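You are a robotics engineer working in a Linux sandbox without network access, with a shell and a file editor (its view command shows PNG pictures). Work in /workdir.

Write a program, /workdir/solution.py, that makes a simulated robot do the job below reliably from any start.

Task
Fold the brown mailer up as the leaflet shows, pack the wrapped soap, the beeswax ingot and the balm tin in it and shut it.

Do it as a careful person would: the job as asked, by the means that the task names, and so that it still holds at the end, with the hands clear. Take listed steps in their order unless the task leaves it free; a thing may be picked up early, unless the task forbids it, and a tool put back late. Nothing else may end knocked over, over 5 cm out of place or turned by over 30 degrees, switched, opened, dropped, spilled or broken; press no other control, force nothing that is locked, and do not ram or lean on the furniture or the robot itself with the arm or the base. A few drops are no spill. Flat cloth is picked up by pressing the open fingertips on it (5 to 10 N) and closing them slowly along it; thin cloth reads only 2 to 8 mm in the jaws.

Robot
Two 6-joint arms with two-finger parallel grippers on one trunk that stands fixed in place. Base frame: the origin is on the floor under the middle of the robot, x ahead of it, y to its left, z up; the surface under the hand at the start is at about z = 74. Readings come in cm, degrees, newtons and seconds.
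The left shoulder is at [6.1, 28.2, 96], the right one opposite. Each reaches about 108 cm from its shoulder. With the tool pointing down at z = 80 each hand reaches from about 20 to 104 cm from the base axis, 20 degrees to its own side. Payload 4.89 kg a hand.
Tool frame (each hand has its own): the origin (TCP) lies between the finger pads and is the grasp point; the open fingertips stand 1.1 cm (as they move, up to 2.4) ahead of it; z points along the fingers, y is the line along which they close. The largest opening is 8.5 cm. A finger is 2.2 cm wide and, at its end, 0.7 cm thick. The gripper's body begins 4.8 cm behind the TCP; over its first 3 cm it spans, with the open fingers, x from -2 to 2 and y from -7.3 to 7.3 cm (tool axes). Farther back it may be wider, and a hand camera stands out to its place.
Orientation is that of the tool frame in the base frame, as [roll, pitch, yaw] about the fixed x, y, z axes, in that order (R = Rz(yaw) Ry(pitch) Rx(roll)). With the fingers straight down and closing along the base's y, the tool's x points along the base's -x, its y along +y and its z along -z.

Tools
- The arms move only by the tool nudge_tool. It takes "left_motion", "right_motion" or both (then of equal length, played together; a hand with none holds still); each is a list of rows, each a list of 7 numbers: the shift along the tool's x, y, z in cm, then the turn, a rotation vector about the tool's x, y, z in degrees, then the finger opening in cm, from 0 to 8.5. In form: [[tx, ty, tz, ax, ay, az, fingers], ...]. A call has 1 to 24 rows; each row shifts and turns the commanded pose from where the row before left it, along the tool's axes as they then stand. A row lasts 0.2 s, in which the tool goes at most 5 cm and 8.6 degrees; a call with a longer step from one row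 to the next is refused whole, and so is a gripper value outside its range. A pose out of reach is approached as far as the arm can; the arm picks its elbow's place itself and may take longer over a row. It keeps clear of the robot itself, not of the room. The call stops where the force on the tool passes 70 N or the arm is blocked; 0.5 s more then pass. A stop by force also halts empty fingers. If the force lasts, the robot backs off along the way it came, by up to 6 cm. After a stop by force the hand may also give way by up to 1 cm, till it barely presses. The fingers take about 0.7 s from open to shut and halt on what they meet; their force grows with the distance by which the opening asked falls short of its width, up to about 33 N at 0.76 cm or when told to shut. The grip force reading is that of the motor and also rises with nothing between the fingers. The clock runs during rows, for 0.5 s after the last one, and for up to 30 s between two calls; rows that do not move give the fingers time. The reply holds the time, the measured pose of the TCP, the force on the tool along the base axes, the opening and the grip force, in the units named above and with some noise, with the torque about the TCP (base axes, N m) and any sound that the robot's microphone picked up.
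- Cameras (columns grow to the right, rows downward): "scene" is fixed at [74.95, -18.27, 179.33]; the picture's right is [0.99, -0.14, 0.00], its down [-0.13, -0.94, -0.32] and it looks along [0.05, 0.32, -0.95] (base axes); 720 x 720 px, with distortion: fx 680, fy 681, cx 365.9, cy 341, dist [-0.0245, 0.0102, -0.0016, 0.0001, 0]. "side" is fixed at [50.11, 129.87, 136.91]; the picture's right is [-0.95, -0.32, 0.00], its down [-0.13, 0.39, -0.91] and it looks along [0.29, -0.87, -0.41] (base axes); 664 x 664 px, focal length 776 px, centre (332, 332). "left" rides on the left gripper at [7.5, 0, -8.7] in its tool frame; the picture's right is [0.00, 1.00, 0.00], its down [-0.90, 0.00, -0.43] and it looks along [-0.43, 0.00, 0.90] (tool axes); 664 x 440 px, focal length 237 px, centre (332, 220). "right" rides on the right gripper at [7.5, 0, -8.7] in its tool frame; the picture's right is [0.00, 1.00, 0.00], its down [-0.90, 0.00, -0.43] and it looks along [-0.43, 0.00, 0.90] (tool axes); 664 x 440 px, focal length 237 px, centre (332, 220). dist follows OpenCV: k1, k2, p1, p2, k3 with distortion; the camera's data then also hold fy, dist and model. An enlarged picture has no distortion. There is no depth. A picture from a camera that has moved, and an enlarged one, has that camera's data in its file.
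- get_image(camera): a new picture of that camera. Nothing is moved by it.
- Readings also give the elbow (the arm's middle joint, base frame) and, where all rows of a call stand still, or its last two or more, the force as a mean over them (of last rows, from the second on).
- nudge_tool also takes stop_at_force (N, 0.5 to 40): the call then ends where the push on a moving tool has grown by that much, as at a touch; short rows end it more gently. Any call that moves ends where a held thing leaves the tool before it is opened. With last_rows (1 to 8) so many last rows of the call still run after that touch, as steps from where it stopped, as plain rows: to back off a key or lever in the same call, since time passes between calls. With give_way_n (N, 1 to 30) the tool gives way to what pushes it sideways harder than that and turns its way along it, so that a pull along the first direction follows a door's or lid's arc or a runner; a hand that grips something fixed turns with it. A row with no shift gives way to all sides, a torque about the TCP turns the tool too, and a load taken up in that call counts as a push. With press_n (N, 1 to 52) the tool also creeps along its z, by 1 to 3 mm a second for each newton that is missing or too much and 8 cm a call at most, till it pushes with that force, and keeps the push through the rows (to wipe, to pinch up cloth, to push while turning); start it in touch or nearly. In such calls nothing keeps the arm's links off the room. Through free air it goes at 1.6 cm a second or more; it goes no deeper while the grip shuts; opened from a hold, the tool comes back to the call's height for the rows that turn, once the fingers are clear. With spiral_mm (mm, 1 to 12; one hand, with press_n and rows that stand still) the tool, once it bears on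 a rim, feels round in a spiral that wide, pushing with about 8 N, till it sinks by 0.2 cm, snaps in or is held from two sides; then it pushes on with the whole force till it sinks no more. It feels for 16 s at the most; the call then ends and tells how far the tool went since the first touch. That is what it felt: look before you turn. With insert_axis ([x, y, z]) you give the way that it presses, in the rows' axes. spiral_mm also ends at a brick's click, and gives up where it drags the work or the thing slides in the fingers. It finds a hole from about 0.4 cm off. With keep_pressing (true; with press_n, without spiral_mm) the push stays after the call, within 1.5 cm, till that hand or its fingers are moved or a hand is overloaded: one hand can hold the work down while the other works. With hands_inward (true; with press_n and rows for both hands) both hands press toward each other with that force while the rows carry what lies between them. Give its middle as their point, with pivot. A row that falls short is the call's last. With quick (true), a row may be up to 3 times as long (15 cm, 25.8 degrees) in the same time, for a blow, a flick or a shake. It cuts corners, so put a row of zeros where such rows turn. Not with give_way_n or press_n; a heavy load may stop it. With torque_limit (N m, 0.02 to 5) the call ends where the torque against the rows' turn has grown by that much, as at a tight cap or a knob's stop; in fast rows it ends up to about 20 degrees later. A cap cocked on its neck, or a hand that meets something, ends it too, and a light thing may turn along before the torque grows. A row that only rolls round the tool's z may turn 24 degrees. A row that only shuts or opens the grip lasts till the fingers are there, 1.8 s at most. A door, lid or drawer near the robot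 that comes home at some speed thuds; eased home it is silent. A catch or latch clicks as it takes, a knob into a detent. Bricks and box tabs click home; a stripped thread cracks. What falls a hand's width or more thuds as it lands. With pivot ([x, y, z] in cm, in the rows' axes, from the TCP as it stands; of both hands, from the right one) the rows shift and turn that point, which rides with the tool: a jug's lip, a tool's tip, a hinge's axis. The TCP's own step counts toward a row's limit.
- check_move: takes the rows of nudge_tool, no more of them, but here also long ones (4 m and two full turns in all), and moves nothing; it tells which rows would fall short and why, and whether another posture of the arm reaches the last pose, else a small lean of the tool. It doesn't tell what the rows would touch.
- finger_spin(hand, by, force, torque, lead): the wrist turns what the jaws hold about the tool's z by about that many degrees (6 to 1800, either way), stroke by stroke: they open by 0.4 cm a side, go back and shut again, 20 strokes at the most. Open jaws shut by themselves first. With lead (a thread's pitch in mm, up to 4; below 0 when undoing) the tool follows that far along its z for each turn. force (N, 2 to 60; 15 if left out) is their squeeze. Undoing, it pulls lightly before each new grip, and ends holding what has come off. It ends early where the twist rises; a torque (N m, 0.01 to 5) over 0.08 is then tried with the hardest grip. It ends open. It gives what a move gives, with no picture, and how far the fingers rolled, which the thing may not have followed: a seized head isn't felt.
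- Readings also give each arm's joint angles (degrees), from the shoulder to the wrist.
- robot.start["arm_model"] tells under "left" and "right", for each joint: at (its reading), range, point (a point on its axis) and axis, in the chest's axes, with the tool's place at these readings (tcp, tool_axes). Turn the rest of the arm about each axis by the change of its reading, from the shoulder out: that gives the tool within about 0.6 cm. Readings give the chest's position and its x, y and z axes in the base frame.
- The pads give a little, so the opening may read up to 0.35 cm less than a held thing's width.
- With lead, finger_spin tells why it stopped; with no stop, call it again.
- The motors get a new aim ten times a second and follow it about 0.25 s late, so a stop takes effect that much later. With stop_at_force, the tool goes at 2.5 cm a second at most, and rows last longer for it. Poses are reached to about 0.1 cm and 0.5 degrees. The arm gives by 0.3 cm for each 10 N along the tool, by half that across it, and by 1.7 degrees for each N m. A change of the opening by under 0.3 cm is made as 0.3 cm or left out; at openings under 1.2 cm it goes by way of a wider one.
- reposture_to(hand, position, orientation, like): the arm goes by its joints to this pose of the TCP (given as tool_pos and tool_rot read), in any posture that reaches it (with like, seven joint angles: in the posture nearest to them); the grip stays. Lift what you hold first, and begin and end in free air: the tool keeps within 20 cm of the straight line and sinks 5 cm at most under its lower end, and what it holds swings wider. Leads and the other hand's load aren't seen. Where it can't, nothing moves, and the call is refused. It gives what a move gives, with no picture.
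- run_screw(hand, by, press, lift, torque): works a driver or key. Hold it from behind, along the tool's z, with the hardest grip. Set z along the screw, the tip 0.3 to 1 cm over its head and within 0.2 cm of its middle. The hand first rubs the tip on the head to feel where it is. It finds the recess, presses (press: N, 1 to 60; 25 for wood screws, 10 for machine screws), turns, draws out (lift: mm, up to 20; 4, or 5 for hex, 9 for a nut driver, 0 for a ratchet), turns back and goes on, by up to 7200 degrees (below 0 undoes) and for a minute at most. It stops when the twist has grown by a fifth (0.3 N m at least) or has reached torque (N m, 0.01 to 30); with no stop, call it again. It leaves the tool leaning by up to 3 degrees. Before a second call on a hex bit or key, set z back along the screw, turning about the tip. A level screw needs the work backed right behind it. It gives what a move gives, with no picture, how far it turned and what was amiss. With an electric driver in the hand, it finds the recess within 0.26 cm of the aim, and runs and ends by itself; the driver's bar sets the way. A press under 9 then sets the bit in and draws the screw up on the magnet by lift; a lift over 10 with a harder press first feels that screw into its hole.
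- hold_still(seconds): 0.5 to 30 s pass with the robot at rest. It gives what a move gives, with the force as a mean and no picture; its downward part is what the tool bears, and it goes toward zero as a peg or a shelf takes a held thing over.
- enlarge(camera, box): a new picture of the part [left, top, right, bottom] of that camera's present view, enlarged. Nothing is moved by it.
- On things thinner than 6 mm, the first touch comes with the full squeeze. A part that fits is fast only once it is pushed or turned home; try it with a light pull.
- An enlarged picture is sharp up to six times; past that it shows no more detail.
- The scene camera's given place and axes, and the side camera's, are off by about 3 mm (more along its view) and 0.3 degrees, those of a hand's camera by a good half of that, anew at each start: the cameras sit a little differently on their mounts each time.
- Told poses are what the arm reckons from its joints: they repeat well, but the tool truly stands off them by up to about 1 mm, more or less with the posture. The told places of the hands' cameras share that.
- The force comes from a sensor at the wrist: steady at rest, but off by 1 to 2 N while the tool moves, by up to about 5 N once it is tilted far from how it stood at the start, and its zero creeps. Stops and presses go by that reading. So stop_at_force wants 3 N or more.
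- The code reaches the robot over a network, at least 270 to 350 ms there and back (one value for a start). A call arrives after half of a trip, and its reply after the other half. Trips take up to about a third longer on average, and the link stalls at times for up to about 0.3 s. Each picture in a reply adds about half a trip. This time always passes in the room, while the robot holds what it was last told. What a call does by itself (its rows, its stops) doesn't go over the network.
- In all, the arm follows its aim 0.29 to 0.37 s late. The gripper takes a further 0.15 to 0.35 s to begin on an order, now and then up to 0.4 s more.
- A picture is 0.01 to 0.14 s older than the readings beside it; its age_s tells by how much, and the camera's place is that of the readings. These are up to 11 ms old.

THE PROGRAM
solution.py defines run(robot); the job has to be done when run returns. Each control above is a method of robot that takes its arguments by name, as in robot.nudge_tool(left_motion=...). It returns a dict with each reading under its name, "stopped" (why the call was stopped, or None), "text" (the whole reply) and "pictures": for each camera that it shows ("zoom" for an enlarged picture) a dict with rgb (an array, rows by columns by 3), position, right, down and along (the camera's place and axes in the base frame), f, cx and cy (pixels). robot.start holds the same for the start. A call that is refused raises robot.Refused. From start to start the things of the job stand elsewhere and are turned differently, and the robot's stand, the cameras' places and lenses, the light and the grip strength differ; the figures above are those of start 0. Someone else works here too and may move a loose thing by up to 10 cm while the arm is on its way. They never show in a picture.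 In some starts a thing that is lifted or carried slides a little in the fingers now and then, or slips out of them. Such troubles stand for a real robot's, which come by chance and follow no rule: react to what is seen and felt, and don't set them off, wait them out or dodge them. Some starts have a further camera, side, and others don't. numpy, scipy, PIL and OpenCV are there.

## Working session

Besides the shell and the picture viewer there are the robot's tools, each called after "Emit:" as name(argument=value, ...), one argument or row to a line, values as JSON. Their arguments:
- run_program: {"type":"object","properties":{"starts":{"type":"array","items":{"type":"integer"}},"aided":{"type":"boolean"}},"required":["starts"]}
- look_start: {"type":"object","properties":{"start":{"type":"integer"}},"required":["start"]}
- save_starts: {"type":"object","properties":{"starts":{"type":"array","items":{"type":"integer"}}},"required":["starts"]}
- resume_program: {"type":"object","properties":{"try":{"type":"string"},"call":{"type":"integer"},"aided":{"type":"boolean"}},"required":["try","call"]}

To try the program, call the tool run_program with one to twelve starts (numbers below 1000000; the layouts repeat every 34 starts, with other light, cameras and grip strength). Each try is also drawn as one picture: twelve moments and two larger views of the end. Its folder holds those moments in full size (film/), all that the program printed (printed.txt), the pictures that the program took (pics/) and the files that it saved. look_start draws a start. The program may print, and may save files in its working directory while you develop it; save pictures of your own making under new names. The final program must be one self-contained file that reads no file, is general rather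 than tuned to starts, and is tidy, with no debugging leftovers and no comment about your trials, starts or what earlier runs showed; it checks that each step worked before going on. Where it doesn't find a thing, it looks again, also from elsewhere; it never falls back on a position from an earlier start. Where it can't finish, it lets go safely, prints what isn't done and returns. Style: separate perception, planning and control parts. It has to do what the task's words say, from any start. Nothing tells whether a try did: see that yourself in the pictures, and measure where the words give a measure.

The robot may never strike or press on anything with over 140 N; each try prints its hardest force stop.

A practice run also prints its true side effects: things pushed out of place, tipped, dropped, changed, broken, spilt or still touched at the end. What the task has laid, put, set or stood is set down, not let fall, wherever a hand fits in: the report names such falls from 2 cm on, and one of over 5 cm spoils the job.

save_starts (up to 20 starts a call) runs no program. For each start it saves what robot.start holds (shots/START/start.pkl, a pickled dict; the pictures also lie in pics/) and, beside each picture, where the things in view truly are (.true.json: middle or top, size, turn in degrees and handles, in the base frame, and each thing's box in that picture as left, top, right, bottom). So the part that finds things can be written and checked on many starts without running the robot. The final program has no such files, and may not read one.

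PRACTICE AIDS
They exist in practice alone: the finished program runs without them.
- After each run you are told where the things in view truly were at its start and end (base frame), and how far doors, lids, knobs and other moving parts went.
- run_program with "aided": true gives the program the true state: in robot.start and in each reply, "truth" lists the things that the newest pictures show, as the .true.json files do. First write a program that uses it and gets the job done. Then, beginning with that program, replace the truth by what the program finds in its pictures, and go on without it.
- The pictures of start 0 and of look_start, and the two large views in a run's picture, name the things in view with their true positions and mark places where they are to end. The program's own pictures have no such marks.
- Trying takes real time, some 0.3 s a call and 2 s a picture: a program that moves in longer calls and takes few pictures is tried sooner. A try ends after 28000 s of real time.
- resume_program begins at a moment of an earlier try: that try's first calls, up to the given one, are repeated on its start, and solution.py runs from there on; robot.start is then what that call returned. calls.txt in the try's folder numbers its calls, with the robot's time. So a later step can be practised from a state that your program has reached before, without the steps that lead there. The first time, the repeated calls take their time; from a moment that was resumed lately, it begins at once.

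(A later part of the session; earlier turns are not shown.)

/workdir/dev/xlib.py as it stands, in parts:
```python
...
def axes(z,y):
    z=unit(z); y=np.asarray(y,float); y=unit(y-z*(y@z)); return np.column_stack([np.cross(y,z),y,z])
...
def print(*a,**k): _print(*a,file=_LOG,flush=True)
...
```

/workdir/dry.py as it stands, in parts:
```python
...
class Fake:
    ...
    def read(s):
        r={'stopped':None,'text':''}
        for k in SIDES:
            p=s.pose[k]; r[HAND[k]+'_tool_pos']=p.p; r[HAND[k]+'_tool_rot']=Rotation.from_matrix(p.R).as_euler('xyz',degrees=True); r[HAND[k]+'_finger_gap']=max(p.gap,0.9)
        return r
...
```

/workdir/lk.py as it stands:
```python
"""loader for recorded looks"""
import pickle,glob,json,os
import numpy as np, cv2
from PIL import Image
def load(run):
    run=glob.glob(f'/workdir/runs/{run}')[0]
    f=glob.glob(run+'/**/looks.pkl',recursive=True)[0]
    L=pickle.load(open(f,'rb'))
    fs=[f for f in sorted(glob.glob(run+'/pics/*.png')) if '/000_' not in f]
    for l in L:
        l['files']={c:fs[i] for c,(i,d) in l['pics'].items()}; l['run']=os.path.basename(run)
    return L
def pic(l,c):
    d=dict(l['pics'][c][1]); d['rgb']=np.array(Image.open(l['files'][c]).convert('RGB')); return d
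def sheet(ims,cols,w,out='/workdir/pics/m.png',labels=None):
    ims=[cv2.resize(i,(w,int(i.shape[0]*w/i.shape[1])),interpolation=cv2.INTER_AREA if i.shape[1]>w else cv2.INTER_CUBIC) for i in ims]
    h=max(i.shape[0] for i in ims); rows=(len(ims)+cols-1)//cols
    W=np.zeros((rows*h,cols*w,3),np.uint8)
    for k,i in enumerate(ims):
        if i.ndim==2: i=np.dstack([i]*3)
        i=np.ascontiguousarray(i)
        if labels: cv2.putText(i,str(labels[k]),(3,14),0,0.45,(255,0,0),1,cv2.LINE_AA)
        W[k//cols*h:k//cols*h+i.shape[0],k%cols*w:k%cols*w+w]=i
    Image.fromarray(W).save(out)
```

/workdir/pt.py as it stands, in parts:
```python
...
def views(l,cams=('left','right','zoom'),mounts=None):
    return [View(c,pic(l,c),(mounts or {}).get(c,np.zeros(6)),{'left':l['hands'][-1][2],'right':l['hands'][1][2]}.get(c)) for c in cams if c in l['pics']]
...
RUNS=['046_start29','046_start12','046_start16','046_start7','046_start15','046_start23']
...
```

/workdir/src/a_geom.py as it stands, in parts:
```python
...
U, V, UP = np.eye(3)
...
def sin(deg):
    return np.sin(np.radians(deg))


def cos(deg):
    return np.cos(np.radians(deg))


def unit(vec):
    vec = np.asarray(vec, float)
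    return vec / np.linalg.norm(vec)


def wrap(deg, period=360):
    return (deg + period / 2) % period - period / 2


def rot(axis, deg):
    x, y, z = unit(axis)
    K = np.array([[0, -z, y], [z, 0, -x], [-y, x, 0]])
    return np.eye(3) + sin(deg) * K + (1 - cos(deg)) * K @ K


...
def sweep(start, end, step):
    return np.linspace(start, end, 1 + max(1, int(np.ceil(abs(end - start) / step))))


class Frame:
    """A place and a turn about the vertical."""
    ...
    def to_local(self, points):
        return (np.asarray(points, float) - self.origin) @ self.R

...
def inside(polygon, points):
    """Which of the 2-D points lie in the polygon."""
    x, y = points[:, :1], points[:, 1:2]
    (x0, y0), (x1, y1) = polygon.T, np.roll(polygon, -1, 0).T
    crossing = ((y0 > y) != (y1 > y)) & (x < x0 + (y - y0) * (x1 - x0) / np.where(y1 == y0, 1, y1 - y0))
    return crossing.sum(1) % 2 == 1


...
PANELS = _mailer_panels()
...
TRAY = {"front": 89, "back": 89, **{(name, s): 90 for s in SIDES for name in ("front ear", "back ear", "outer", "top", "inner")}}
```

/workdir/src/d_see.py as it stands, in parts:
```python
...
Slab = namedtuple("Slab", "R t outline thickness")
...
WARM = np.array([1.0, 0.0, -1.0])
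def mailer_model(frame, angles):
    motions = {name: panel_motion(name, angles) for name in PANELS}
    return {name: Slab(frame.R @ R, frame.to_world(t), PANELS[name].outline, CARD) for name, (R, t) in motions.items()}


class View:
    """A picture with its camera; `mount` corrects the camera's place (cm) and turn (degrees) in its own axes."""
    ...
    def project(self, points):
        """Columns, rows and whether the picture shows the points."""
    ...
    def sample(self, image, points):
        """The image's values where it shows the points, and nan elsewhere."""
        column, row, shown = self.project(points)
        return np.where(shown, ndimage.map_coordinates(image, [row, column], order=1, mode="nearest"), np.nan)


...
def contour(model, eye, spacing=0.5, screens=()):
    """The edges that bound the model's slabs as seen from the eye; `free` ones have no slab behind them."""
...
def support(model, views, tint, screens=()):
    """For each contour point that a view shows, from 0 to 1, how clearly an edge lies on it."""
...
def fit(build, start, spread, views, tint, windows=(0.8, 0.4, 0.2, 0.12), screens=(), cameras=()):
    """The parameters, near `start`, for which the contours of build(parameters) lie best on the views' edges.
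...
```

```bash
cd /workdir; cat >> src/d_see.py <<'E'


def search(build, view, tint, centres, yaws, depth):
    """The (x, y, yaw) at which the model stands out best from its surroundings, and how well, up to 1.

    The tint is compared at `depth` inside and outside the model's outline.
    """
    image, middle = view.logs @ tint, centres.mean(0)
    shifts = np.pad(centres - middle, ((0, 0), (0, 1)))[:, None]
    scores = []
    for yaw in yaws:
        edges = contour(build((*middle, yaw)), view.eye, 1.5 * depth)
        points, across = edges.points[edges.free], depth * edges.normals[edges.free]
        contrast = view.sample(image, shifts + (points - across)) - view.sample(image, shifts + (points + across))
        scores.append(np.nan_to_num(np.clip(contrast / 0.2, -1, 1)).mean(1))
    turn, place = np.unravel_index(np.argmax(scores), np.shape(scores))
    return np.array([*centres[place], yaws[turn]]), scores[turn][place]


def grid(xs, ys, step):
    return np.stack(np.meshgrid(sweep(*xs, step), sweep(*ys, step)), -1).reshape(-1, 2)
E
cat >> pt.py <<'E'
def rectangle(a,b): return np.array([(a,b),(-a,b),(-a,-b),(a,-b)])/2
def circle(d): return np.array([(cos(a),sin(a)) for a in range(0,360,15)])*d/2
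def block(outline,z,h): return lambda p:{'b':Slab(rot(UP,p[2]),np.array([p[0],p[1],z]),outline,h)}
G={'balm tin':(circle(5),1.7,np.array([.5,-1,.5])),'beeswax ingot':(rectangle(8,3.2),1.6,np.array([0,.8,-.8])),'wrapped soap':(rectangle(7.4,4.8),1.9,np.array([-1,1.6,-.6]))}
def shot(n):
    st=pickle.load(open(f'/workdir/shots/{n}/start.pkl','rb')); T={}
    for f in glob.glob(f'/workdir/shots/{n}/pics/*.true.json'):
        j=json.load(open(f)); j=j if isinstance(j,list) else j.get('things',j)
        for t in j: T[t['name']]=t
    return st,T
tp=lambda t:np.array([*t['centre'][:2],t['yaw']])
def dp(p,t,per=360): d=p-tp(t); d[2]=wrap(d[2],per); return d
LAY=json.load(open('/workdir/layouts.json'))
E
cat > /tmp/t8.py <<'E'
exec(open('/workdir/pt.py').read())
for n in range(34):
    st,T=shot(n); v=View('scene',st['pictures']['scene'],np.zeros(6)); t=time.time()
    b=lambda p:mailer_model(Frame(p[0],p[1],74,p[2]),{})
    p,s=search(b,v,WARM,grid((55,100),(-10,60),1.5),np.arange(-180,180,5.),1.3)
    p=fit(b,p,[2,2,5],[v],WARM,(1.5,.8,.4,.2)); o=f'{n} blank {s:.2f} {dp(p,T["brown mailer"]).round(1)} {time.time()-t:.1f}s'
    F=Frame(p[0],p[1],74,p[2]); C=grid((58,105),(-45,40),1.2); loc=F.to_local(np.c_[C,0*C[:,0]+74])
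    C=C[~np.any([inside(q.outline,loc) for q in PANELS.values()],0)]
    b=block(rectangle(13,26),74,.9)
    p,s=search(b,v,WARM,C,np.arange(0,180,6.),1.0); p=fit(b,p,[2,2,5],[v],WARM,(.8,.4,.2)); L=LAY[str(n)]
    o+=f' board {s:.2f} {dp(p,{"centre":L["b"],"yaw":L["byaw"]},180).round(1)}'
    C=grid((58,105),(-45,40),.7)
    for k,(ol,h,tint) in G.items():
        b=block(ol,74.9,h); p,s=search(b,v,tint,C,np.arange(0,180,15.) if k!='balm tin' else [0],.7)
        C=C[np.linalg.norm(C-p[:2],axis=1)>3.5]
        s2=search(b,v,tint,C,np.arange(0,180,15.) if k!='balm tin' else [0],.7)[1]
        p=fit(b,p,[1,1,10],[v],tint,(.5,.3,.2)); o+=f' {k[-4:]} {s:.2f}/{s2:.2f} {dp(p,T[k],180 if k!="balm tin" else 1e-3).round(1)}'
    print(o)
E
python3 -c "exec(open('/tmp/t8.py').read())"
```

```text
0 blank 0.91 [-0.2 -0.5  0.1] 2.4s board 0.99 [-0.2 -0.4  0.1]  tin 1.00/0.42 [-0.1 -0.4 -0. ] ngot 0.99/0.47 [-0.1 -0.4 -0.4] soap 0.96/0.52 [-0.2 -0.4 -0. ]
1 blank 0.93 [ 0.5 -0.1 -0.2] 2.3s board 1.00 [ 0.2 -0.1  0.1]  tin 1.00/0.40 [ 0.3 -0.1  0. ] ngot 1.00/0.46 [ 0.2 -0.   0.2] soap 0.97/0.53 [ 0.3 -0.   0.6]
2 blank 0.90 [ 0.1 -0.2  0.4] 2.5s board 0.99 [-0.  -0.1 -0.5]  tin 1.00/0.36 [ 0.2 -0.1 -0. ] ngot 0.99/0.52 [ 0.1 -0.1 -0.5] soap 0.95/0.52 [ 0.1 -0.1 -0.9]
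3 blank 0.86 [-0.5 -0.9 -0.6] 1.8s board 0.93 [-0.7 -0.5 -0.2]  tin 1.00/0.28 [-0.4 -0.6  0. ] ngot 0.45/0.44 [ -5.  -10.4 -43.2] soap 0.87/0.53 [-0.5 -0.6  0.6]
4 blank 0.91 [ 0.  -1.1  0. ] 1.9s board 0.98 [ 0.1 -0.8  0.3]  tin 1.00/0.42 [ 0.1 -0.8  0. ] ngot 0.98/0.47 [ 0.1 -0.8  0.2] soap 0.96/0.52 [ 0.1 -0.8 -0.2]
5 blank 0.81 [ 0.1 -0.4 -0.3] 1.6s board 0.99 [ 0.2 -0.1 -0. ]  tin 1.00/0.42 [ 0.5 -0.1  0. ] ngot 0.99/0.82 [ 0.3 -0.2  0.7] soap 0.90/0.49 [ 0.1 -0.2 -0.2]
6 blank 0.92 [ 0.1 -0.5 -0.1] 1.8s board 0.88 [-0.  -0.5  0. ]  tin 1.00/0.46 [ 0.2 -0.4 -0. ] ngot 1.00/0.49 [ 0.2 -0.3  0.4] soap 0.82/0.45 [ 0.1 -0.4  3.3]
7 blank 0.90 [ 0.2 -0.6 -0.1] 2.0s board 1.00 [ 0.1 -0.6 -0. ]  tin 1.00/0.38 [ 0.1 -1.   0. ] ngot 1.00/0.48 [ 0.3 -0.7  0.2] soap 0.94/0.47 [ 0.2 -0.9 -0.2]
8 blank 0.91 [-0.6 -0.1  0.2] 2.4s board 0.99 [-0.5  0.1  0.4]  tin 1.00/0.42 [-0.5  0.1 -0. ] ngot 1.00/0.47 [-0.4  0.1  0.2] soap 0.99/0.47 [-0.5  0.1  0.2]
9 blank 0.81 [ 0.1 -0.3 -0.3] 2.4s board 1.00 [ 0.1 -0.4  0.3]  tin 1.00/0.44 [ 0.2 -0.3 -0. ] ngot 0.98/0.55 [ 0.1 -0.4  0.5] soap 0.97/0.46 [ 0.  -0.5  1.4]
10 blank 0.89 [ 0.1 -0.  -0.1] 2.3s board 0.99 [-0.2  0.1 -0.5]  tin 1.00/0.50 [0.1 0.  0. ] ngot 1.00/0.66 [-0.2 -0.  -0.7] soap 0.91/0.51 [-0.3 -0.1  0.3]
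11 blank 0.89 [-0.2  0.1  0.6] 2.4s board 0.90 [-0.4  0.   0.3]  tin 1.00/0.26 [-0.1 -0.1  0. ] ngot 0.55/0.52 [-0.2  0.  -0. ] soap 0.76/0.52 [-0.   0.1 -1.3]
12 blank 0.90 [-0.2  0.7  0. ] 2.3s board 0.98 [-0.2  0.8  0.2]  tin 1.00/0.42 [-0.   0.5 -0. ] ngot 0.87/0.62 [-0.   0.7 -0.2] soap 0.86/0.48 [ 0.   0.6 -0. ]
13 blank 0.93 [0.1 0.3 0. ] 2.5s board 0.96 [ 0.2  0.2 -0.3]  tin 1.00/0.37 [ 0.3 -0.   0. ] ngot 0.77/0.62 [ 0.2  0.2 -0.4] soap 0.91/0.53 [ 0.2  0.3 -0.4]
14 blank 0.89 [ 1.4 -0.1  0.4] 2.2s board 0.99 [ 1.6 -0.2  0.7]  tin 1.00/0.39 [ 1.7 -0.4 -0. ] ngot 0.98/0.56 [ 1.6 -0.2  1. ] soap 0.99/0.44 [ 1.6 -0.2  2.5]
15 blank 0.81 [-0.4 -0.3 -0.3] 2.3s board 0.85 [-0.3 -0.4  0.4]  tin 1.00/0.41 [-0.4 -0.7 -0. ] ngot 0.86/0.54 [-0.2 -0.6  0.5] soap 0.72/0.54 [-0.1 -0.7 -1.9]
16 blank 0.90 [-0.7  0.  -0.3] 2.2s board 1.00 [-1.  -0.1 -0.5]  tin 1.00/0.44 [-0.9 -0.2 -0. ] ngot 0.98/0.79 [-0.9 -0.2 -0.1] soap 0.91/0.54 [-0.8 -0.2 -6.1]
17 blank 0.89 [-0.8  0.3 -0.3] 2.1s board 0.91 [-0.8  0.4 -0.3]  tin 1.00/0.34 [-0.7  0.2  0. ] ngot 0.65/0.41 [-0.6  0.3 -0.2] soap 0.96/0.53 [-0.7  0.2 -0.8]
18 blank 0.93 [ 0.2 -0.2 -0.2] 2.1s board 0.99 [ 0.4 -0.2  0.5]  tin 1.00/0.40 [ 0.6 -0.4 -0. ] ngot 0.98/0.51 [ 0.4 -0.3 -0. ] soap 0.99/0.48 [ 0.3 -0.3 -0.7]
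19 blank 0.92 [-0.8 -0.3  0.3] 1.9s board 0.98 [-0.7 -0.1 -0. ]  tin 1.00/0.40 [-0.5 -0.1 -0. ] ngot 1.00/0.77 [-0.6  0.  -0.5] soap 0.98/0.53 [-0.6 -0.   1.1]
20 blank 0.93 [ 0.4 -0.9 -0.2] 2.1s board 0.97 [ 0.3 -1.   0.1]  tin 1.00/0.34 [ 0.4 -0.9  0. ] ngot 0.99/0.68 [ 0.3 -1.2  0.3] soap 0.98/0.51 [ 0.4 -1.1  0.7]
21 blank 0.92 [ 0.4  0.  -0.4] 2.3s board 1.00 [ 0.2 -0.4 -0.1]  tin 1.00/0.41 [ 0.4 -0.3 -0. ] ngot 1.00/0.57 [ 0.4 -0.6 -1.2] soap 0.95/0.47 [ 0.6 -0.6 -1. ]
22 blank 0.90 [-0.1 -0.5  0.1] 2.5s board 0.99 [0.3 0.1 0.6]  tin 1.00/0.42 [ 0.4 -0.1  0. ] ngot 0.97/0.51 [0.3 0.1 0.3] soap 0.95/0.47 [0.2 0.2 0. ]
23 blank 0.93 [-0.7 -1.  -0.2] 2.2s board 0.99 [-0.7 -0.8  0.7]  tin 1.00/0.38 [-0.5 -0.8 -0. ] ngot 0.97/0.66 [-0.7 -0.8 -0. ] soap 0.87/0.53 [-0.8 -0.4  2. ]
24 blank 0.84 [ 0.1  0.9 -0.2] 2.2s board 0.76 [0.1 1.1 0.4]  tin 1.00/0.45 [0.3 0.9 0. ] ngot 0.82/0.76 [ -7.6 -22.9  78.9] soap 0.79/0.72 [ 0.2  0.9 -1. ]
25 blank 0.80 [ 0.4 -0.6  0.3] 2.4s board 1.00 [ 0.2 -0.7  0. ]  tin 1.00/0.36 [ 0.3 -0.9  0. ] ngot 0.99/0.50 [ 0.4 -0.8  0.5] soap 0.93/0.47 [ 0.1 -1.1  1. ]
26 blank 0.84 [0.6 0.5 0.2] 2.6s board 1.00 [ 0.5  0.6 -0.1]  tin 1.00/0.44 [ 0.5  0.1 -0. ] ngot 0.98/0.61 [ 0.6  0.4 -1.6] soap 0.93/0.47 [ 0.7  0.3 -4.7]
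27 blank 0.93 [ 0.5 -0.4 -0.1] 2.6s board 1.00 [ 0.4 -0.4  0.1]  tin 1.00/0.43 [ 0.6 -0.5 -0. ] ngot 1.00/0.48 [ 0.4 -0.5 -0.2] soap 0.96/0.49 [ 0.5 -0.4 -0.2]
28 blank 0.93 [0.4 0.2 0.1] 2.4s board 1.00 [ 0.2  0.1 -0.5]  tin 1.00/0.43 [0.2 0.1 0. ] ngot 0.99/0.79 [ 0.3 -0.  -2. ] soap 0.97/0.47 [ 0.2 -0.1 -5.8]
29 blank 0.94 [-1.   0.8  0.5] 2.4s board 0.99 [-0.9  0.8  0.2]  tin 1.00/0.41 [-0.8  0.7 -0. ] ngot 0.97/0.69 [-0.8  0.8 -0.2] soap 0.99/0.53 [-0.8  0.8 -2. ]
30 blank 0.92 [-0.7  0.5  0.2] 2.5s board 1.00 [-0.5  0.4  0. ]  tin 1.00/0.45 [-0.6  0.6  0. ] ngot 1.00/0.65 [-0.5  0.2  0.3] soap 0.99/0.53 [-0.5  0.2  0.2]
31 blank 0.87 [-0.1 -0.1  0.1] 2.2s board 0.99 [-0.2 -0.   0.1]  tin 1.00/0.43 [-0.1 -0.   0. ] ngot 1.00/0.46 [-0.3 -0.1  0. ] soap 0.95/0.50 [-0.2 -0.   0.3]
32 blank 0.93 [-0.2  0.  -0.2] 2.0s board 0.95 [-0.3  0.2  0.3]  tin 1.00/0.38 [-0.1 -0.   0. ] ngot 0.98/0.51 [-0.2  0.1  0.6] soap 0.94/0.52 [-0.1  0.   1.7]
33 blank 0.73 [0.1 0.  0.7] 2.5s board 0.98 [0.4 0.  0.7]  tin 0.99/0.41 [0.4 0.3 0. ] ngot 0.95/0.63 [ 0.5 -0.2  0.4] soap 0.96/0.48 [ 0.4 -0.1  0.4]
```

```bash
cd /workdir; cat > /tmp/t9.py <<'E'
exec(open('/workdir/pt.py').read())
ims=[];lab=[]
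for n in (3,11,17,24,13,5,16,28):
    st,T=shot(n); v=View('scene',st['pictures']['scene'],np.zeros(6)); x,y,_=v.project(np.array(T['beeswax ingot']['centre']))
    im=np.pad(v.picture['rgb'],((130,130),(130,130),(0,0))); x,y=int(x),int(y); ims.append(im[y:y+260,x:x+260]); lab.append(n)
sheet(ims,4,400,labels=lab)
E
python3 -c "exec(open('/tmp/t9.py').read())"
```

```text
(no output)
```

View /workdir/pics/m.png

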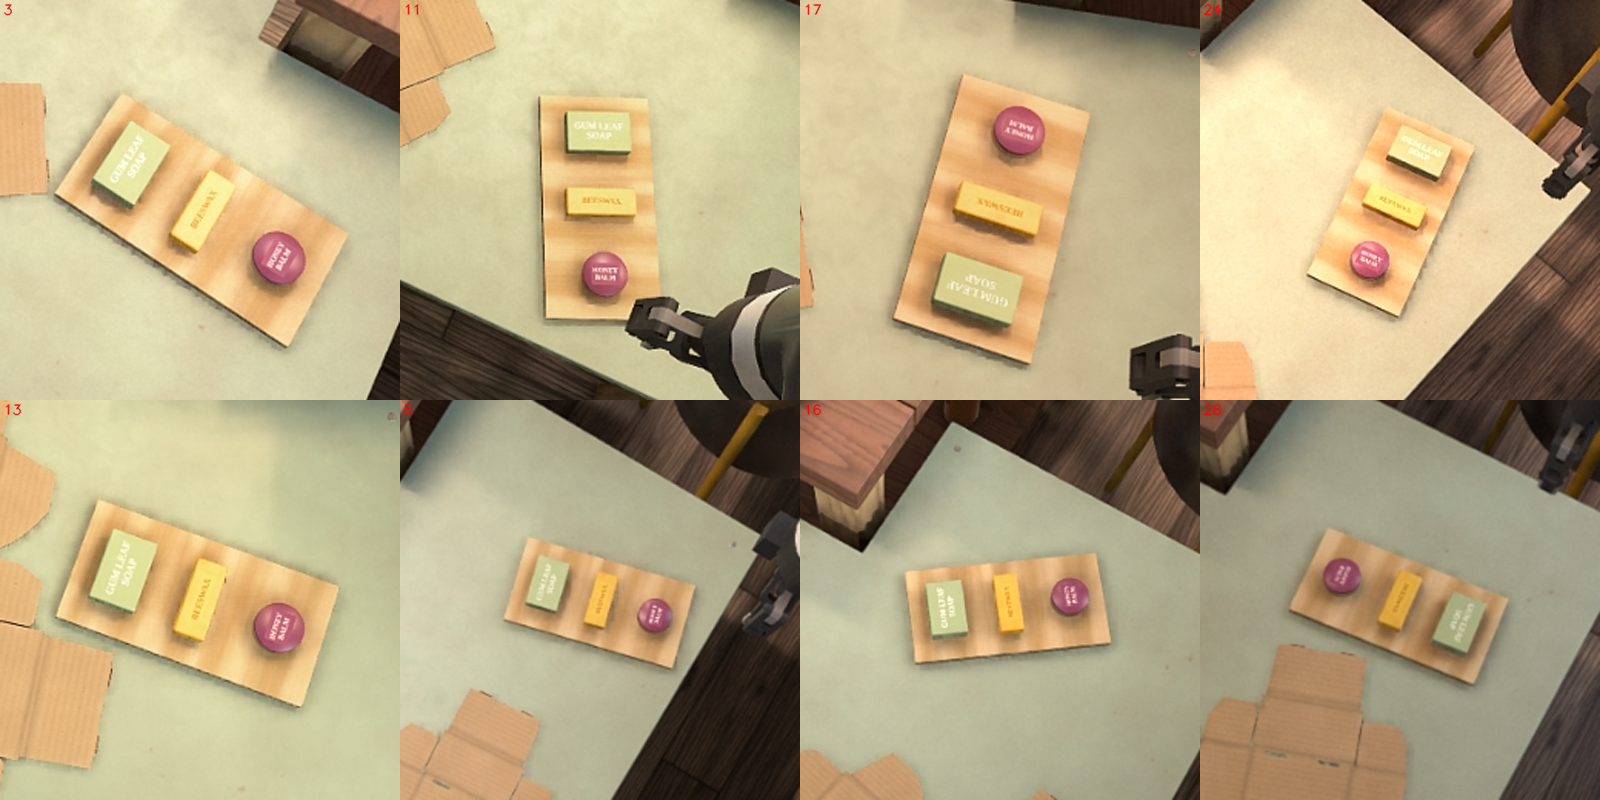

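```bash
cd /workdir; ./lg 046_start16 8 250; grep -h "rolled -1 " runs/046*/log.txt | grep -v half | cut -c1-50; sed -i 's/np.array(\[0,.8,-.8\])/np.array([-.7,1.6,-.9])/' pt.py; cat > /tmp/t10.py <<'E'
exec(open('/workdir/pt.py').read())
M=pickle.load(open('/tmp/mounts.pkl','rb'))
o=''
for n in range(34):
    st,T=shot(n); v=View('scene',st['pictures']['scene'],np.zeros(6)); c=tp(T['beeswax ingot']); C=grid((c[0]-14,c[0]+14),(c[1]-14,c[1]+14),.7)
    ol,h,tint=G['beeswax ingot']; b=block(ol,74.9,h); p,s=search(b,v,tint,C,np.arange(0,180,15.),.7); s2=search(b,v,tint,C[np.linalg.norm(C-p[:2],axis=1)>3.5],np.arange(0,180,15.),.7)[1]
    o+=f' {n}:{s:.2f}/{s2:.2f}'+('!' if np.linalg.norm(p[:2]-c[:2])>2.5 else '')
print(o)
for r in RUNS:
    L=load(r); Tr={}
    for l in L:
        t=l['tag']
        if t.startswith(('near','packed')):
            k=t.split(' ',1)[1]; ol,h,tint=G[k]; v=views(l,['right'],M[r])[0]; T=l['truth'][k]; c=tp(T)
            box=t.startswith('packed'); scr=list(mailer_model(Frame(*l['frame']),TRAY).values())
            b=block(ol,74.3 if box else 74.9,h); ys=np.arange(0,180,15.) if k!='balm tin' else [0]
            C=grid((c[0]-6,c[0]+6),(c[1]-6,c[1]+6),.5)
            p,s=search(b,v,tint,C,ys,.6); s2=search(b,v,tint,C[np.linalg.norm(C-p[:2],axis=1)>3],ys,.6)[1]
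            p=fit(b,p,[1,1,10],[v],tint,(.5,.3,.2,.12),screens=scr); su=support(b(p),[v],tint,scr)
            d=dp(p,T,180 if k!='balm tin' else 1e-3); hd=v.axes[:2,0]; hd=unit(hd)
            print(r[4:],t,k in l['seen'],f'{s:.2f}/{s2:.2f} sup {su.mean():.2f}',d,np.array([d[:2]@hd,d[0]*hd[1]-d[1]*hd[0]]))
E
python3 -c "exec(open('/tmp/t10.py').read())"
```

```text
/workdir/runs/046_start16
right_gripper_force: 0.0
right_joint angles: [26.6, 33.6, 0.0, 92.0, 143.3, 98.6, 24.8]
right_elbow: [26.69, -30.79, 131.41]
right joints allow a turn about the tool's z of: [150.0, -200.0]
chest position: [-0.01, -0.01, 96.0]
chest axes: [[1.0, 0.0, 0.0001], [0.0, 1.0, 0.0], [-0.0001, 0.0, 1.0]]
[201] LOOK scene ([69.5, 22.1, 74.1], -89.0, 0) Rtop=90.5 Rfear=89.6 Router=89.6 Rinner=88.9 Rbear=89.6 Ltop=92.4 Lfear=89.6 Louter=89.6 Linner=87.0
[202] LOOK side ([69.5, 22.1, 74.1], -89.0, 0) Rtop=90.5 Rfear=89.6 Router=89.6 Rinner=88.9 Rbear=89.6 Ltop=92.4 Louter=89.6 Linner=87.0
[186] LOOK rolled -1 (61.30 25.13 -90.6 t0) Lbear=
[184] LOOK rolled -1 (61.40 27.33 -88.9 t0) Lbear=
[186] LOOK rolled -1 (61.93 22.70 -87.5 t0) Lbear=
[186] LOOK rolled -1 (61.37 22.03 -88.6 t0) Lbear=
[185] LOOK rolled -1 (60.43 32.40 -93.6 t0) Lbear=
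[187] LOOK rolled -1 (61.27 22.23 -90.3 t0) Lbear=
 0:1.00/0.45 1:1.00/0.46 2:1.00/0.43 3:0.76/0.38 4:1.00/0.45 5:1.00/0.45 6:0.99/0.49 7:1.00/0.45 8:1.00/0.46 9:0.96/0.47 10:1.00/0.46 11:0.82/0.37 12:0.99/0.45 13:1.00/0.44 14:0.99/0.52 15:0.98/0.43 16:0.98/0.52 17:0.98/0.46 18:0.97/0.46 19:1.00/0.42 20:1.00/0.45 21:0.98/0.52 22:0.99/0.45 23:1.00/0.44 24:0.97/0.47 25:0.98/0.48 26:0.98/0.46 27:1.00/0.48 28:0.98/0.51 29:0.99/0.46 30:1.00/0.48 31:1.00/0.43 32:0.99/0.45 33:0.97/0.49
start29 near wrapped soap True 0.79/0.42 sup 0.87 [ 0.01  0.09 -0.53] [0.   0.09]
start29 packed wrapped soap True 0.99/0.38 sup 0.97 [0.07 0.06 0.54] [0.06 0.07]
start29 near balm tin True 1.00/0.32 sup 0.55 [ 0.86  0.02 -0.  ] [0.02 0.86]
start29 packed balm tin True 1.00/0.28 sup 0.54 [ 0.84 -0.2   0.  ] [-0.2   0.84]
start29 near beeswax ingot True 0.96/0.55 sup 0.93 [ 0.02  0.21 -0.31] [0.01 0.21]
start29 packed beeswax ingot True 1.00/0.62 sup 0.88 [-0.18  0.03  0.71] [ 0.03 -0.18]
start12 near wrapped soap True 0.79/0.35 sup 0.77 [ 0.04  0.15 -0.78] [0.04 0.15]
start12 packed wrapped soap True 1.00/0.38 sup 0.91 [ 0.03  0.08 -0.07] [0.08 0.03]
start12 near balm tin True 1.00/0.26 sup 0.58 [-0.27  0.03  0.  ] [ 0.03 -0.27]
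start12 packed balm tin True 0.94/0.29 sup 0.54 [ 0.83 -0.27 -0.  ] [-0.27  0.83]
start12 near beeswax ingot True 0.93/0.46 sup 0.86 [ 0.1   0.22 -0.97] [0.02 0.24]
start12 packed beeswax ingot True 1.00/0.59 sup 0.93 [-0.07  0.09 -0.21] [ 0.09 -0.07]
start7 near wrapped soap True 0.86/0.41 sup 0.91 [-0.09 -0.02 -0.08] [ 0.03 -0.09]
start7 packed wrapped soap True 0.99/0.38 sup 0.96 [-0.    0.05 -0.02] [ 0.05 -0.  ]
start7 near balm tin True 1.00/0.37 sup 0.56 [ 0.74  0.01 -0.  ] [0.01 0.74]
start7 packed balm tin True 1.00/0.27 sup 0.56 [ 0.69 -0.3   0.  ] [-0.29  0.69]
start7 near beeswax ingot True 0.94/0.54 sup 0.95 [-0.01  0.04 -0.23] [0.04 0.01]
start7 packed beeswax ingot True 1.00/0.61 sup 0.96 [-0.17 -0.12 -0.69] [-0.12 -0.17]
start15 near wrapped soap True 0.82/0.37 sup 0.86 [0.01 0.08 0.15] [0.07 0.04]
start15 packed wrapped soap True 0.99/0.36 sup 0.90 [0.13 0.2  0.16] [0.2  0.13]
start15 near balm tin True 1.00/0.38 sup 0.56 [0.92 0.04 0.  ] [0.03 0.92]
start15 packed balm tin True 1.00/0.27 sup 0.57 [ 0.76 -0.2  -0.  ] [-0.2   0.76]
start15 near beeswax ingot True 0.95/0.50 sup 0.95 [0.15 0.17 0.44] [0.11 0.2 ]
start15 near beeswax ingot True 0.96/0.46 sup 0.91 [0.05 0.18 0.13] [0.13 0.13]
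start15 packed beeswax ingot True 1.00/0.64 sup 0.96 [-0.09 -0.06 -2.02] [-0.06 -0.09]
start23 near wrapped soap True 0.80/0.35 sup 0.82 [0.12 0.13 0.52] [0.13 0.11]
start23 packed wrapped soap True 0.99/0.37 sup 0.96 [ 0.12  0.11 -0.26] [0.11 0.12]
start23 near balm tin True 1.00/0.25 sup 0.58 [-0.15  0.11 -0.  ] [ 0.11 -0.15]
start23 packed balm tin True 0.99/0.22 sup 0.53 [ 0.87 -0.25  0.  ] [-0.25  0.87]
start23 near beeswax ingot True 0.88/0.41 sup 0.92 [0.21 0.14 0.48] [0.14 0.21]
start23 packed beeswax ingot True 1.00/0.63 sup 1.00 [0.05 0.08 0.26] [0.08 0.05]
```

```bash
cd /workdir; ls; ls src; cat mk; wc -l src/*.py; cat src/a_geom.py
```

```text
clr.py
dev
dry.py
geo.py
kin.py
lay.py
layouts.json
lg
lk.py
mk
mont.py
ortho.py
pics
pt.py
runs
sh.py
shots
solution.py
src
start0
a_geom.py
b_ctrl.py
c_plan.py
d_see.py
e30.py
old
x_dev.py
y_steps.py
z_run.py
#!/bin/bash
cd /workdir/src; cat a_geom.py c_plan.py b_ctrl.py x_dev.py y_steps.py $1.py z_run.py > ../solution.py; cd ..; python3 -m py_compile solution.py && rm -rf __pycache__
  243 src/a_geom.py
   84 src/b_ctrl.py
  119 src/c_plan.py
  172 src/d_see.py
   25 src/e30.py
   61 src/x_dev.py
  347 src/y_steps.py
    8 src/z_run.py
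 1059 total
import re
from collections import namedtuple

import cv2
import numpy as np
from scipy import ndimage, optimize
from scipy.spatial.transform import Rotation

# ============================================================================
# Geometry (cm, degrees)
# ============================================================================
# Box frame: origin on the table under the middle of the mailer's floor,
# u to the right, v toward the lid, z up.

U, V, UP = np.eye(3)
LEFT, RIGHT = -1, 1
HAND = {LEFT: "left", RIGHT: "right"}
SIDES = (LEFT, RIGHT)

Pose = namedtuple("Pose", "p R gap")


def sin(deg):
    return np.sin(np.radians(deg))


def cos(deg):
    return np.cos(np.radians(deg))


def unit(vec):
    vec = np.asarray(vec, float)
    return vec / np.linalg.norm(vec)


def wrap(deg, period=360):
    return (deg + period / 2) % period - period / 2


def rot(axis, deg):
    x, y, z = unit(axis)
    K = np.array([[0, -z, y], [z, 0, -x], [-y, x, 0]])
    return np.eye(3) + sin(deg) * K + (1 - cos(deg)) * K @ K


def turn_between(R0, R1):
    """Rotation vector in degrees, in the axes of R0, that leads to R1."""
    return Rotation.from_matrix(R0.T @ R1).as_rotvec(degrees=True)


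DOWNWARD = np.diag([-1.0, 1.0, -1.0])  # tool axes of a hand that points down, its camera toward the robot


def lean_and_roll(R):
    """A hand's turn from DOWNWARD: a lean (a rotation vector) after a roll about its own axis, in radians."""
    axis = np.cross(-UP, R[:, 2])
    lean = axis / max(np.linalg.norm(axis), 1e-9) * np.arccos(np.clip(-R[2, 2], -1, 1))
    rolled = (Rotation.from_rotvec(lean).as_matrix() @ DOWNWARD).T @ R
    return np.append(lean, np.arctan2(rolled[1, 0], rolled[0, 0]))


def blend(a, b, share):
    """A pose between two in the base frame; the hand rolls the way that keeps the wrist off its stop."""
    turn = (1 - share) * lean_and_roll(a.R) + share * lean_and_roll(b.R)
    R = Rotation.from_rotvec(turn[:3]).as_matrix() @ DOWNWARD @ rot(UP, np.degrees(turn[3]))
    return Pose(a.p + share * (b.p - a.p), R, a.gap + share * (b.gap - a.gap))


def angle_between(a, b):
    """An upper bound on how far the hand turns, in degrees, as it blends from one pose to the other."""
    change = lean_and_roll(b.R) - lean_and_roll(a.R)
    return np.degrees(np.linalg.norm(change[:3]) + abs(change[3]))


def shifted(pose, by, gap=None):
    return Pose(pose.p + np.asarray(by, float), pose.R, pose.gap if gap is None else gap)


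def sweep(start, end, step):
    return np.linspace(start, end, 1 + max(1, int(np.ceil(abs(end - start) / step))))


class Frame:
    """A place and a turn about the vertical."""

    def __init__(self, x, y, z, yaw):
        self.origin, self.yaw, self.R = np.array([x, y, z], float), yaw, rot(UP, yaw)

    def to_world(self, points):
        return np.asarray(points, float) @ self.R.T + self.origin

    def to_local(self, points):
        return (np.asarray(points, float) - self.origin) @ self.R

    def pose(self, local):
        return Pose(self.to_world(local.p), self.R @ local.R, local.gap)

    def local_pose(self, pose):
        return Pose(self.to_local(pose.p), self.R.T @ pose.R, pose.gap)


def inside(polygon, points):
    """Which of the 2-D points lie in the polygon."""
    x, y = points[:, :1], points[:, 1:2]
    (x0, y0), (x1, y1) = polygon.T, np.roll(polygon, -1, 0).T
    crossing = ((y0 > y) != (y1 > y)) & (x < x0 + (y - y0) * (x1 - x0) / np.where(y1 == y0, 1, y1 - y0))
    return crossing.sum(1) % 2 == 1


def along_outline(corners, spacing, closed=True):
    corners = np.asarray(corners, float)
    ends = np.roll(corners, -1, 0) if closed else corners[1:]
    return np.vstack([np.linspace(a, b, 2 + int(np.linalg.norm(b - a) / spacing)) for a, b in zip(corners, ends)])


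# ---------------------------------------------------------------- the mailer

CARD = 0.3
Panel = namedtuple("Panel", "parent hinge axis outline")


def _both_halves(right_half):
    return list(right_half) + [(-u, v) for u, v in reversed(right_half)]


def _mailer_panels():
    notch = [(1.05, -13.2), (0.9, -12.6), (0.5, -12.17)]
    ear = [(10, 6.6), (15.5, 6.6), (15.88, 6.95), (15.88, 11.35), (13.3, 12.78), (10, 12.93)]
    wing = [(9.2, 13.45), (10.4, 13.73), (11.55, 14.33), (12.66, 15.35), (13.9, 16.9), (15, 18.55), (15, 22.87), (9.2, 24.97)]
    tab = [(24.33, 2.3), (24.55, 2.4), (24.55, 4.4), (24.33, 4.5), (24.33, 5.85)]
    inner = [(17.81, -6.1)] + [(u, -v) for u, v in reversed(tab)] + tab + [(17.81, 6.1)]
    flap = [(8.7, 25.64), (8.7, 29.8), (8.15, 31.1), (6.8, 31.83)]
    table = {
        "floor": (None, (0, 0), U, _both_halves([(10.32, -6.4), (10.32, 6.4)])),
        "front": ("floor", (0, -6.4), -U, _both_halves([(10, -6.4), (10, -13.2)] + notch)),
        "back": ("floor", (0, 6.4), U, _both_halves([(10, 6.4), (10, 13.2)])),
        "lid": ("back", (0, 13.2), U, _both_halves([(9.2, 13.2), (9.2, 25.64)])),
        "flap": ("lid", (0, 25.64), U, _both_halves(flap)),
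    }
    for s in SIDES:
        for name, parent, hinge_u, outline in (
                ("front ear", "front", 10, [(u, -v) for u, v in ear]),
                ("back ear", "back", 10, ear),
                ("outer", "floor", 10.32, [(10.32, -6.45), (17.13, -6.45), (17.13, 6.45), (10.32, 6.45)]),
                ("top", ("outer", s), 17.13, [(17.13, -6.1), (17.81, -6.1), (17.81, 6.1), (17.13, 6.1)]),
                ("inner", ("top", s), 17.81, inner),
                ("wing", "lid", 9.2, wing)):
            table[name, s] = (parent, (s * hinge_u, 0), -s * V, [(s * u, v) for u, v in outline])
    return {name: Panel(parent, np.array([*hinge, CARD / 2]), axis, np.array(outline, float))
            for name, (parent, hinge, axis, outline) in table.items()}


PANELS = _mailer_panels()


def panel_motion(name, angles):
    """(R, t) that carries points of the flat blank to where the folded panel has them."""
    panel = PANELS[name]
    if panel.parent is None:
        return np.eye(3), np.zeros(3)
    R, t = panel_motion(panel.parent, angles)
    fold = rot(panel.axis, angles.get(name, 0))
    return R @ fold, t + R @ (panel.hinge - fold @ panel.hinge)


def panel_point(name, angles, u, v, z=CARD / 2):
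    R, t = panel_motion(name, angles)
    return R @ [u, v, z] + t


# --------------------------------------------------------------- the gripper

OPEN = 8.5
PAD_HALF_WIDTH, PAD_THICKNESS, PAD_LENGTH = 1.1, 0.6, 3.7


def tip_reach(gap):
    """How far the fingertips stand ahead of the TCP; they swing forward as they close."""
    return np.sqrt(5.749 ** 2 - (gap / 2 - 0.57) ** 2) - 3.3


def finger_points(gap):
    """Points on the edges of both pads, in tool axes, from midway between the fingertips."""
    edges = [np.linspace((x, s * y, 0), (x, s * y, -PAD_LENGTH), 38)
             for s in SIDES for x in (-PAD_HALF_WIDTH, PAD_HALF_WIDTH) for y in (gap / 2, gap / 2 + PAD_THICKNESS)]
    return np.vstack(edges)


def leaning(azimuth=0, tilt=0, closing=-U):
    """Tool axes, in the box frame, of a hand whose wrist leans by tilt toward the azimuth (0 is +u).

    The fingers close as nearly along `closing` as they can: -U puts the camera on the -v side,
    -V on the +u side and V on the -u side.
    """
    z = -np.array([sin(tilt) * cos(azimuth), sin(tilt) * sin(azimuth), cos(tilt)])
    y = unit(closing - z * (closing @ z))
    return np.column_stack([np.cross(y, z), y, z])


def tip_at(point, R, gap=0.0):
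    return Pose(np.asarray(point, float) - R[:, 2] * tip_reach(gap), R, gap)


def tip_of(pose):
    return pose.p + pose.R[:, 2] * tip_reach(pose.gap)


def standing_at(u, v, z, R, gap=0.0):
    """Pose with the fingertips over (u, v) and their lowest corner at height z."""
    return tip_at([u, v, z - (finger_points(gap) @ R[2]).min()], R, gap)


def against(name, angles, u, v, R, gap=0.0, clear=0.0, face=-1, finger=0):
    """Pose whose fingers touch a panel's outer (face -1) or inner (+1) side, the tips by its point (u, v).

    With `finger` (the sign of its y in tool axes), that finger alone does so.
    """
    Rp, t = panel_motion(name, angles)
    offset = V * finger * gap / 2
    points = finger_points(gap)
    points = (points[points[:, 1] * finger >= 0] - offset) @ (Rp.T @ R).T + [u, v, 0]
    over = points[inside(PANELS[name].outline, points), 2]
    height = -over.max() - clear if face < 0 else CARD - over.min() + clear
    return tip_at(Rp @ [u, v, height] + t - R @ offset, R, gap)


def from_side(side, azimuth, tilt):
    """Tool axes of a hand that leans out to its own side, and toward +v by the azimuth; its camera is in front."""
    return leaning(90 - side * (90 - azimuth), tilt, -np.array([cos(azimuth), side * sin(azimuth), 0]))


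def gripping(name, angles, u, v, away, camera, gap=0.0):
    """Pose whose fingertips pinch a panel at its point (u, v).

    `away` points from there to the wrist and `camera` to the camera's side, both as on the flat blank.
    """
    z = -unit(away)
    x = unit(camera - z * (camera @ z))
    Rp, t = panel_motion(name, angles)
    return tip_at(Rp @ [u, v, CARD / 2] + t, Rp @ np.column_stack([x, np.cross(z, x), z]), gap)


TRAY = {"front": 89, "back": 89, **{(name, s): 90 for s in SIDES for name in ("front ear", "back ear", "outer", "top", "inner")}}
```

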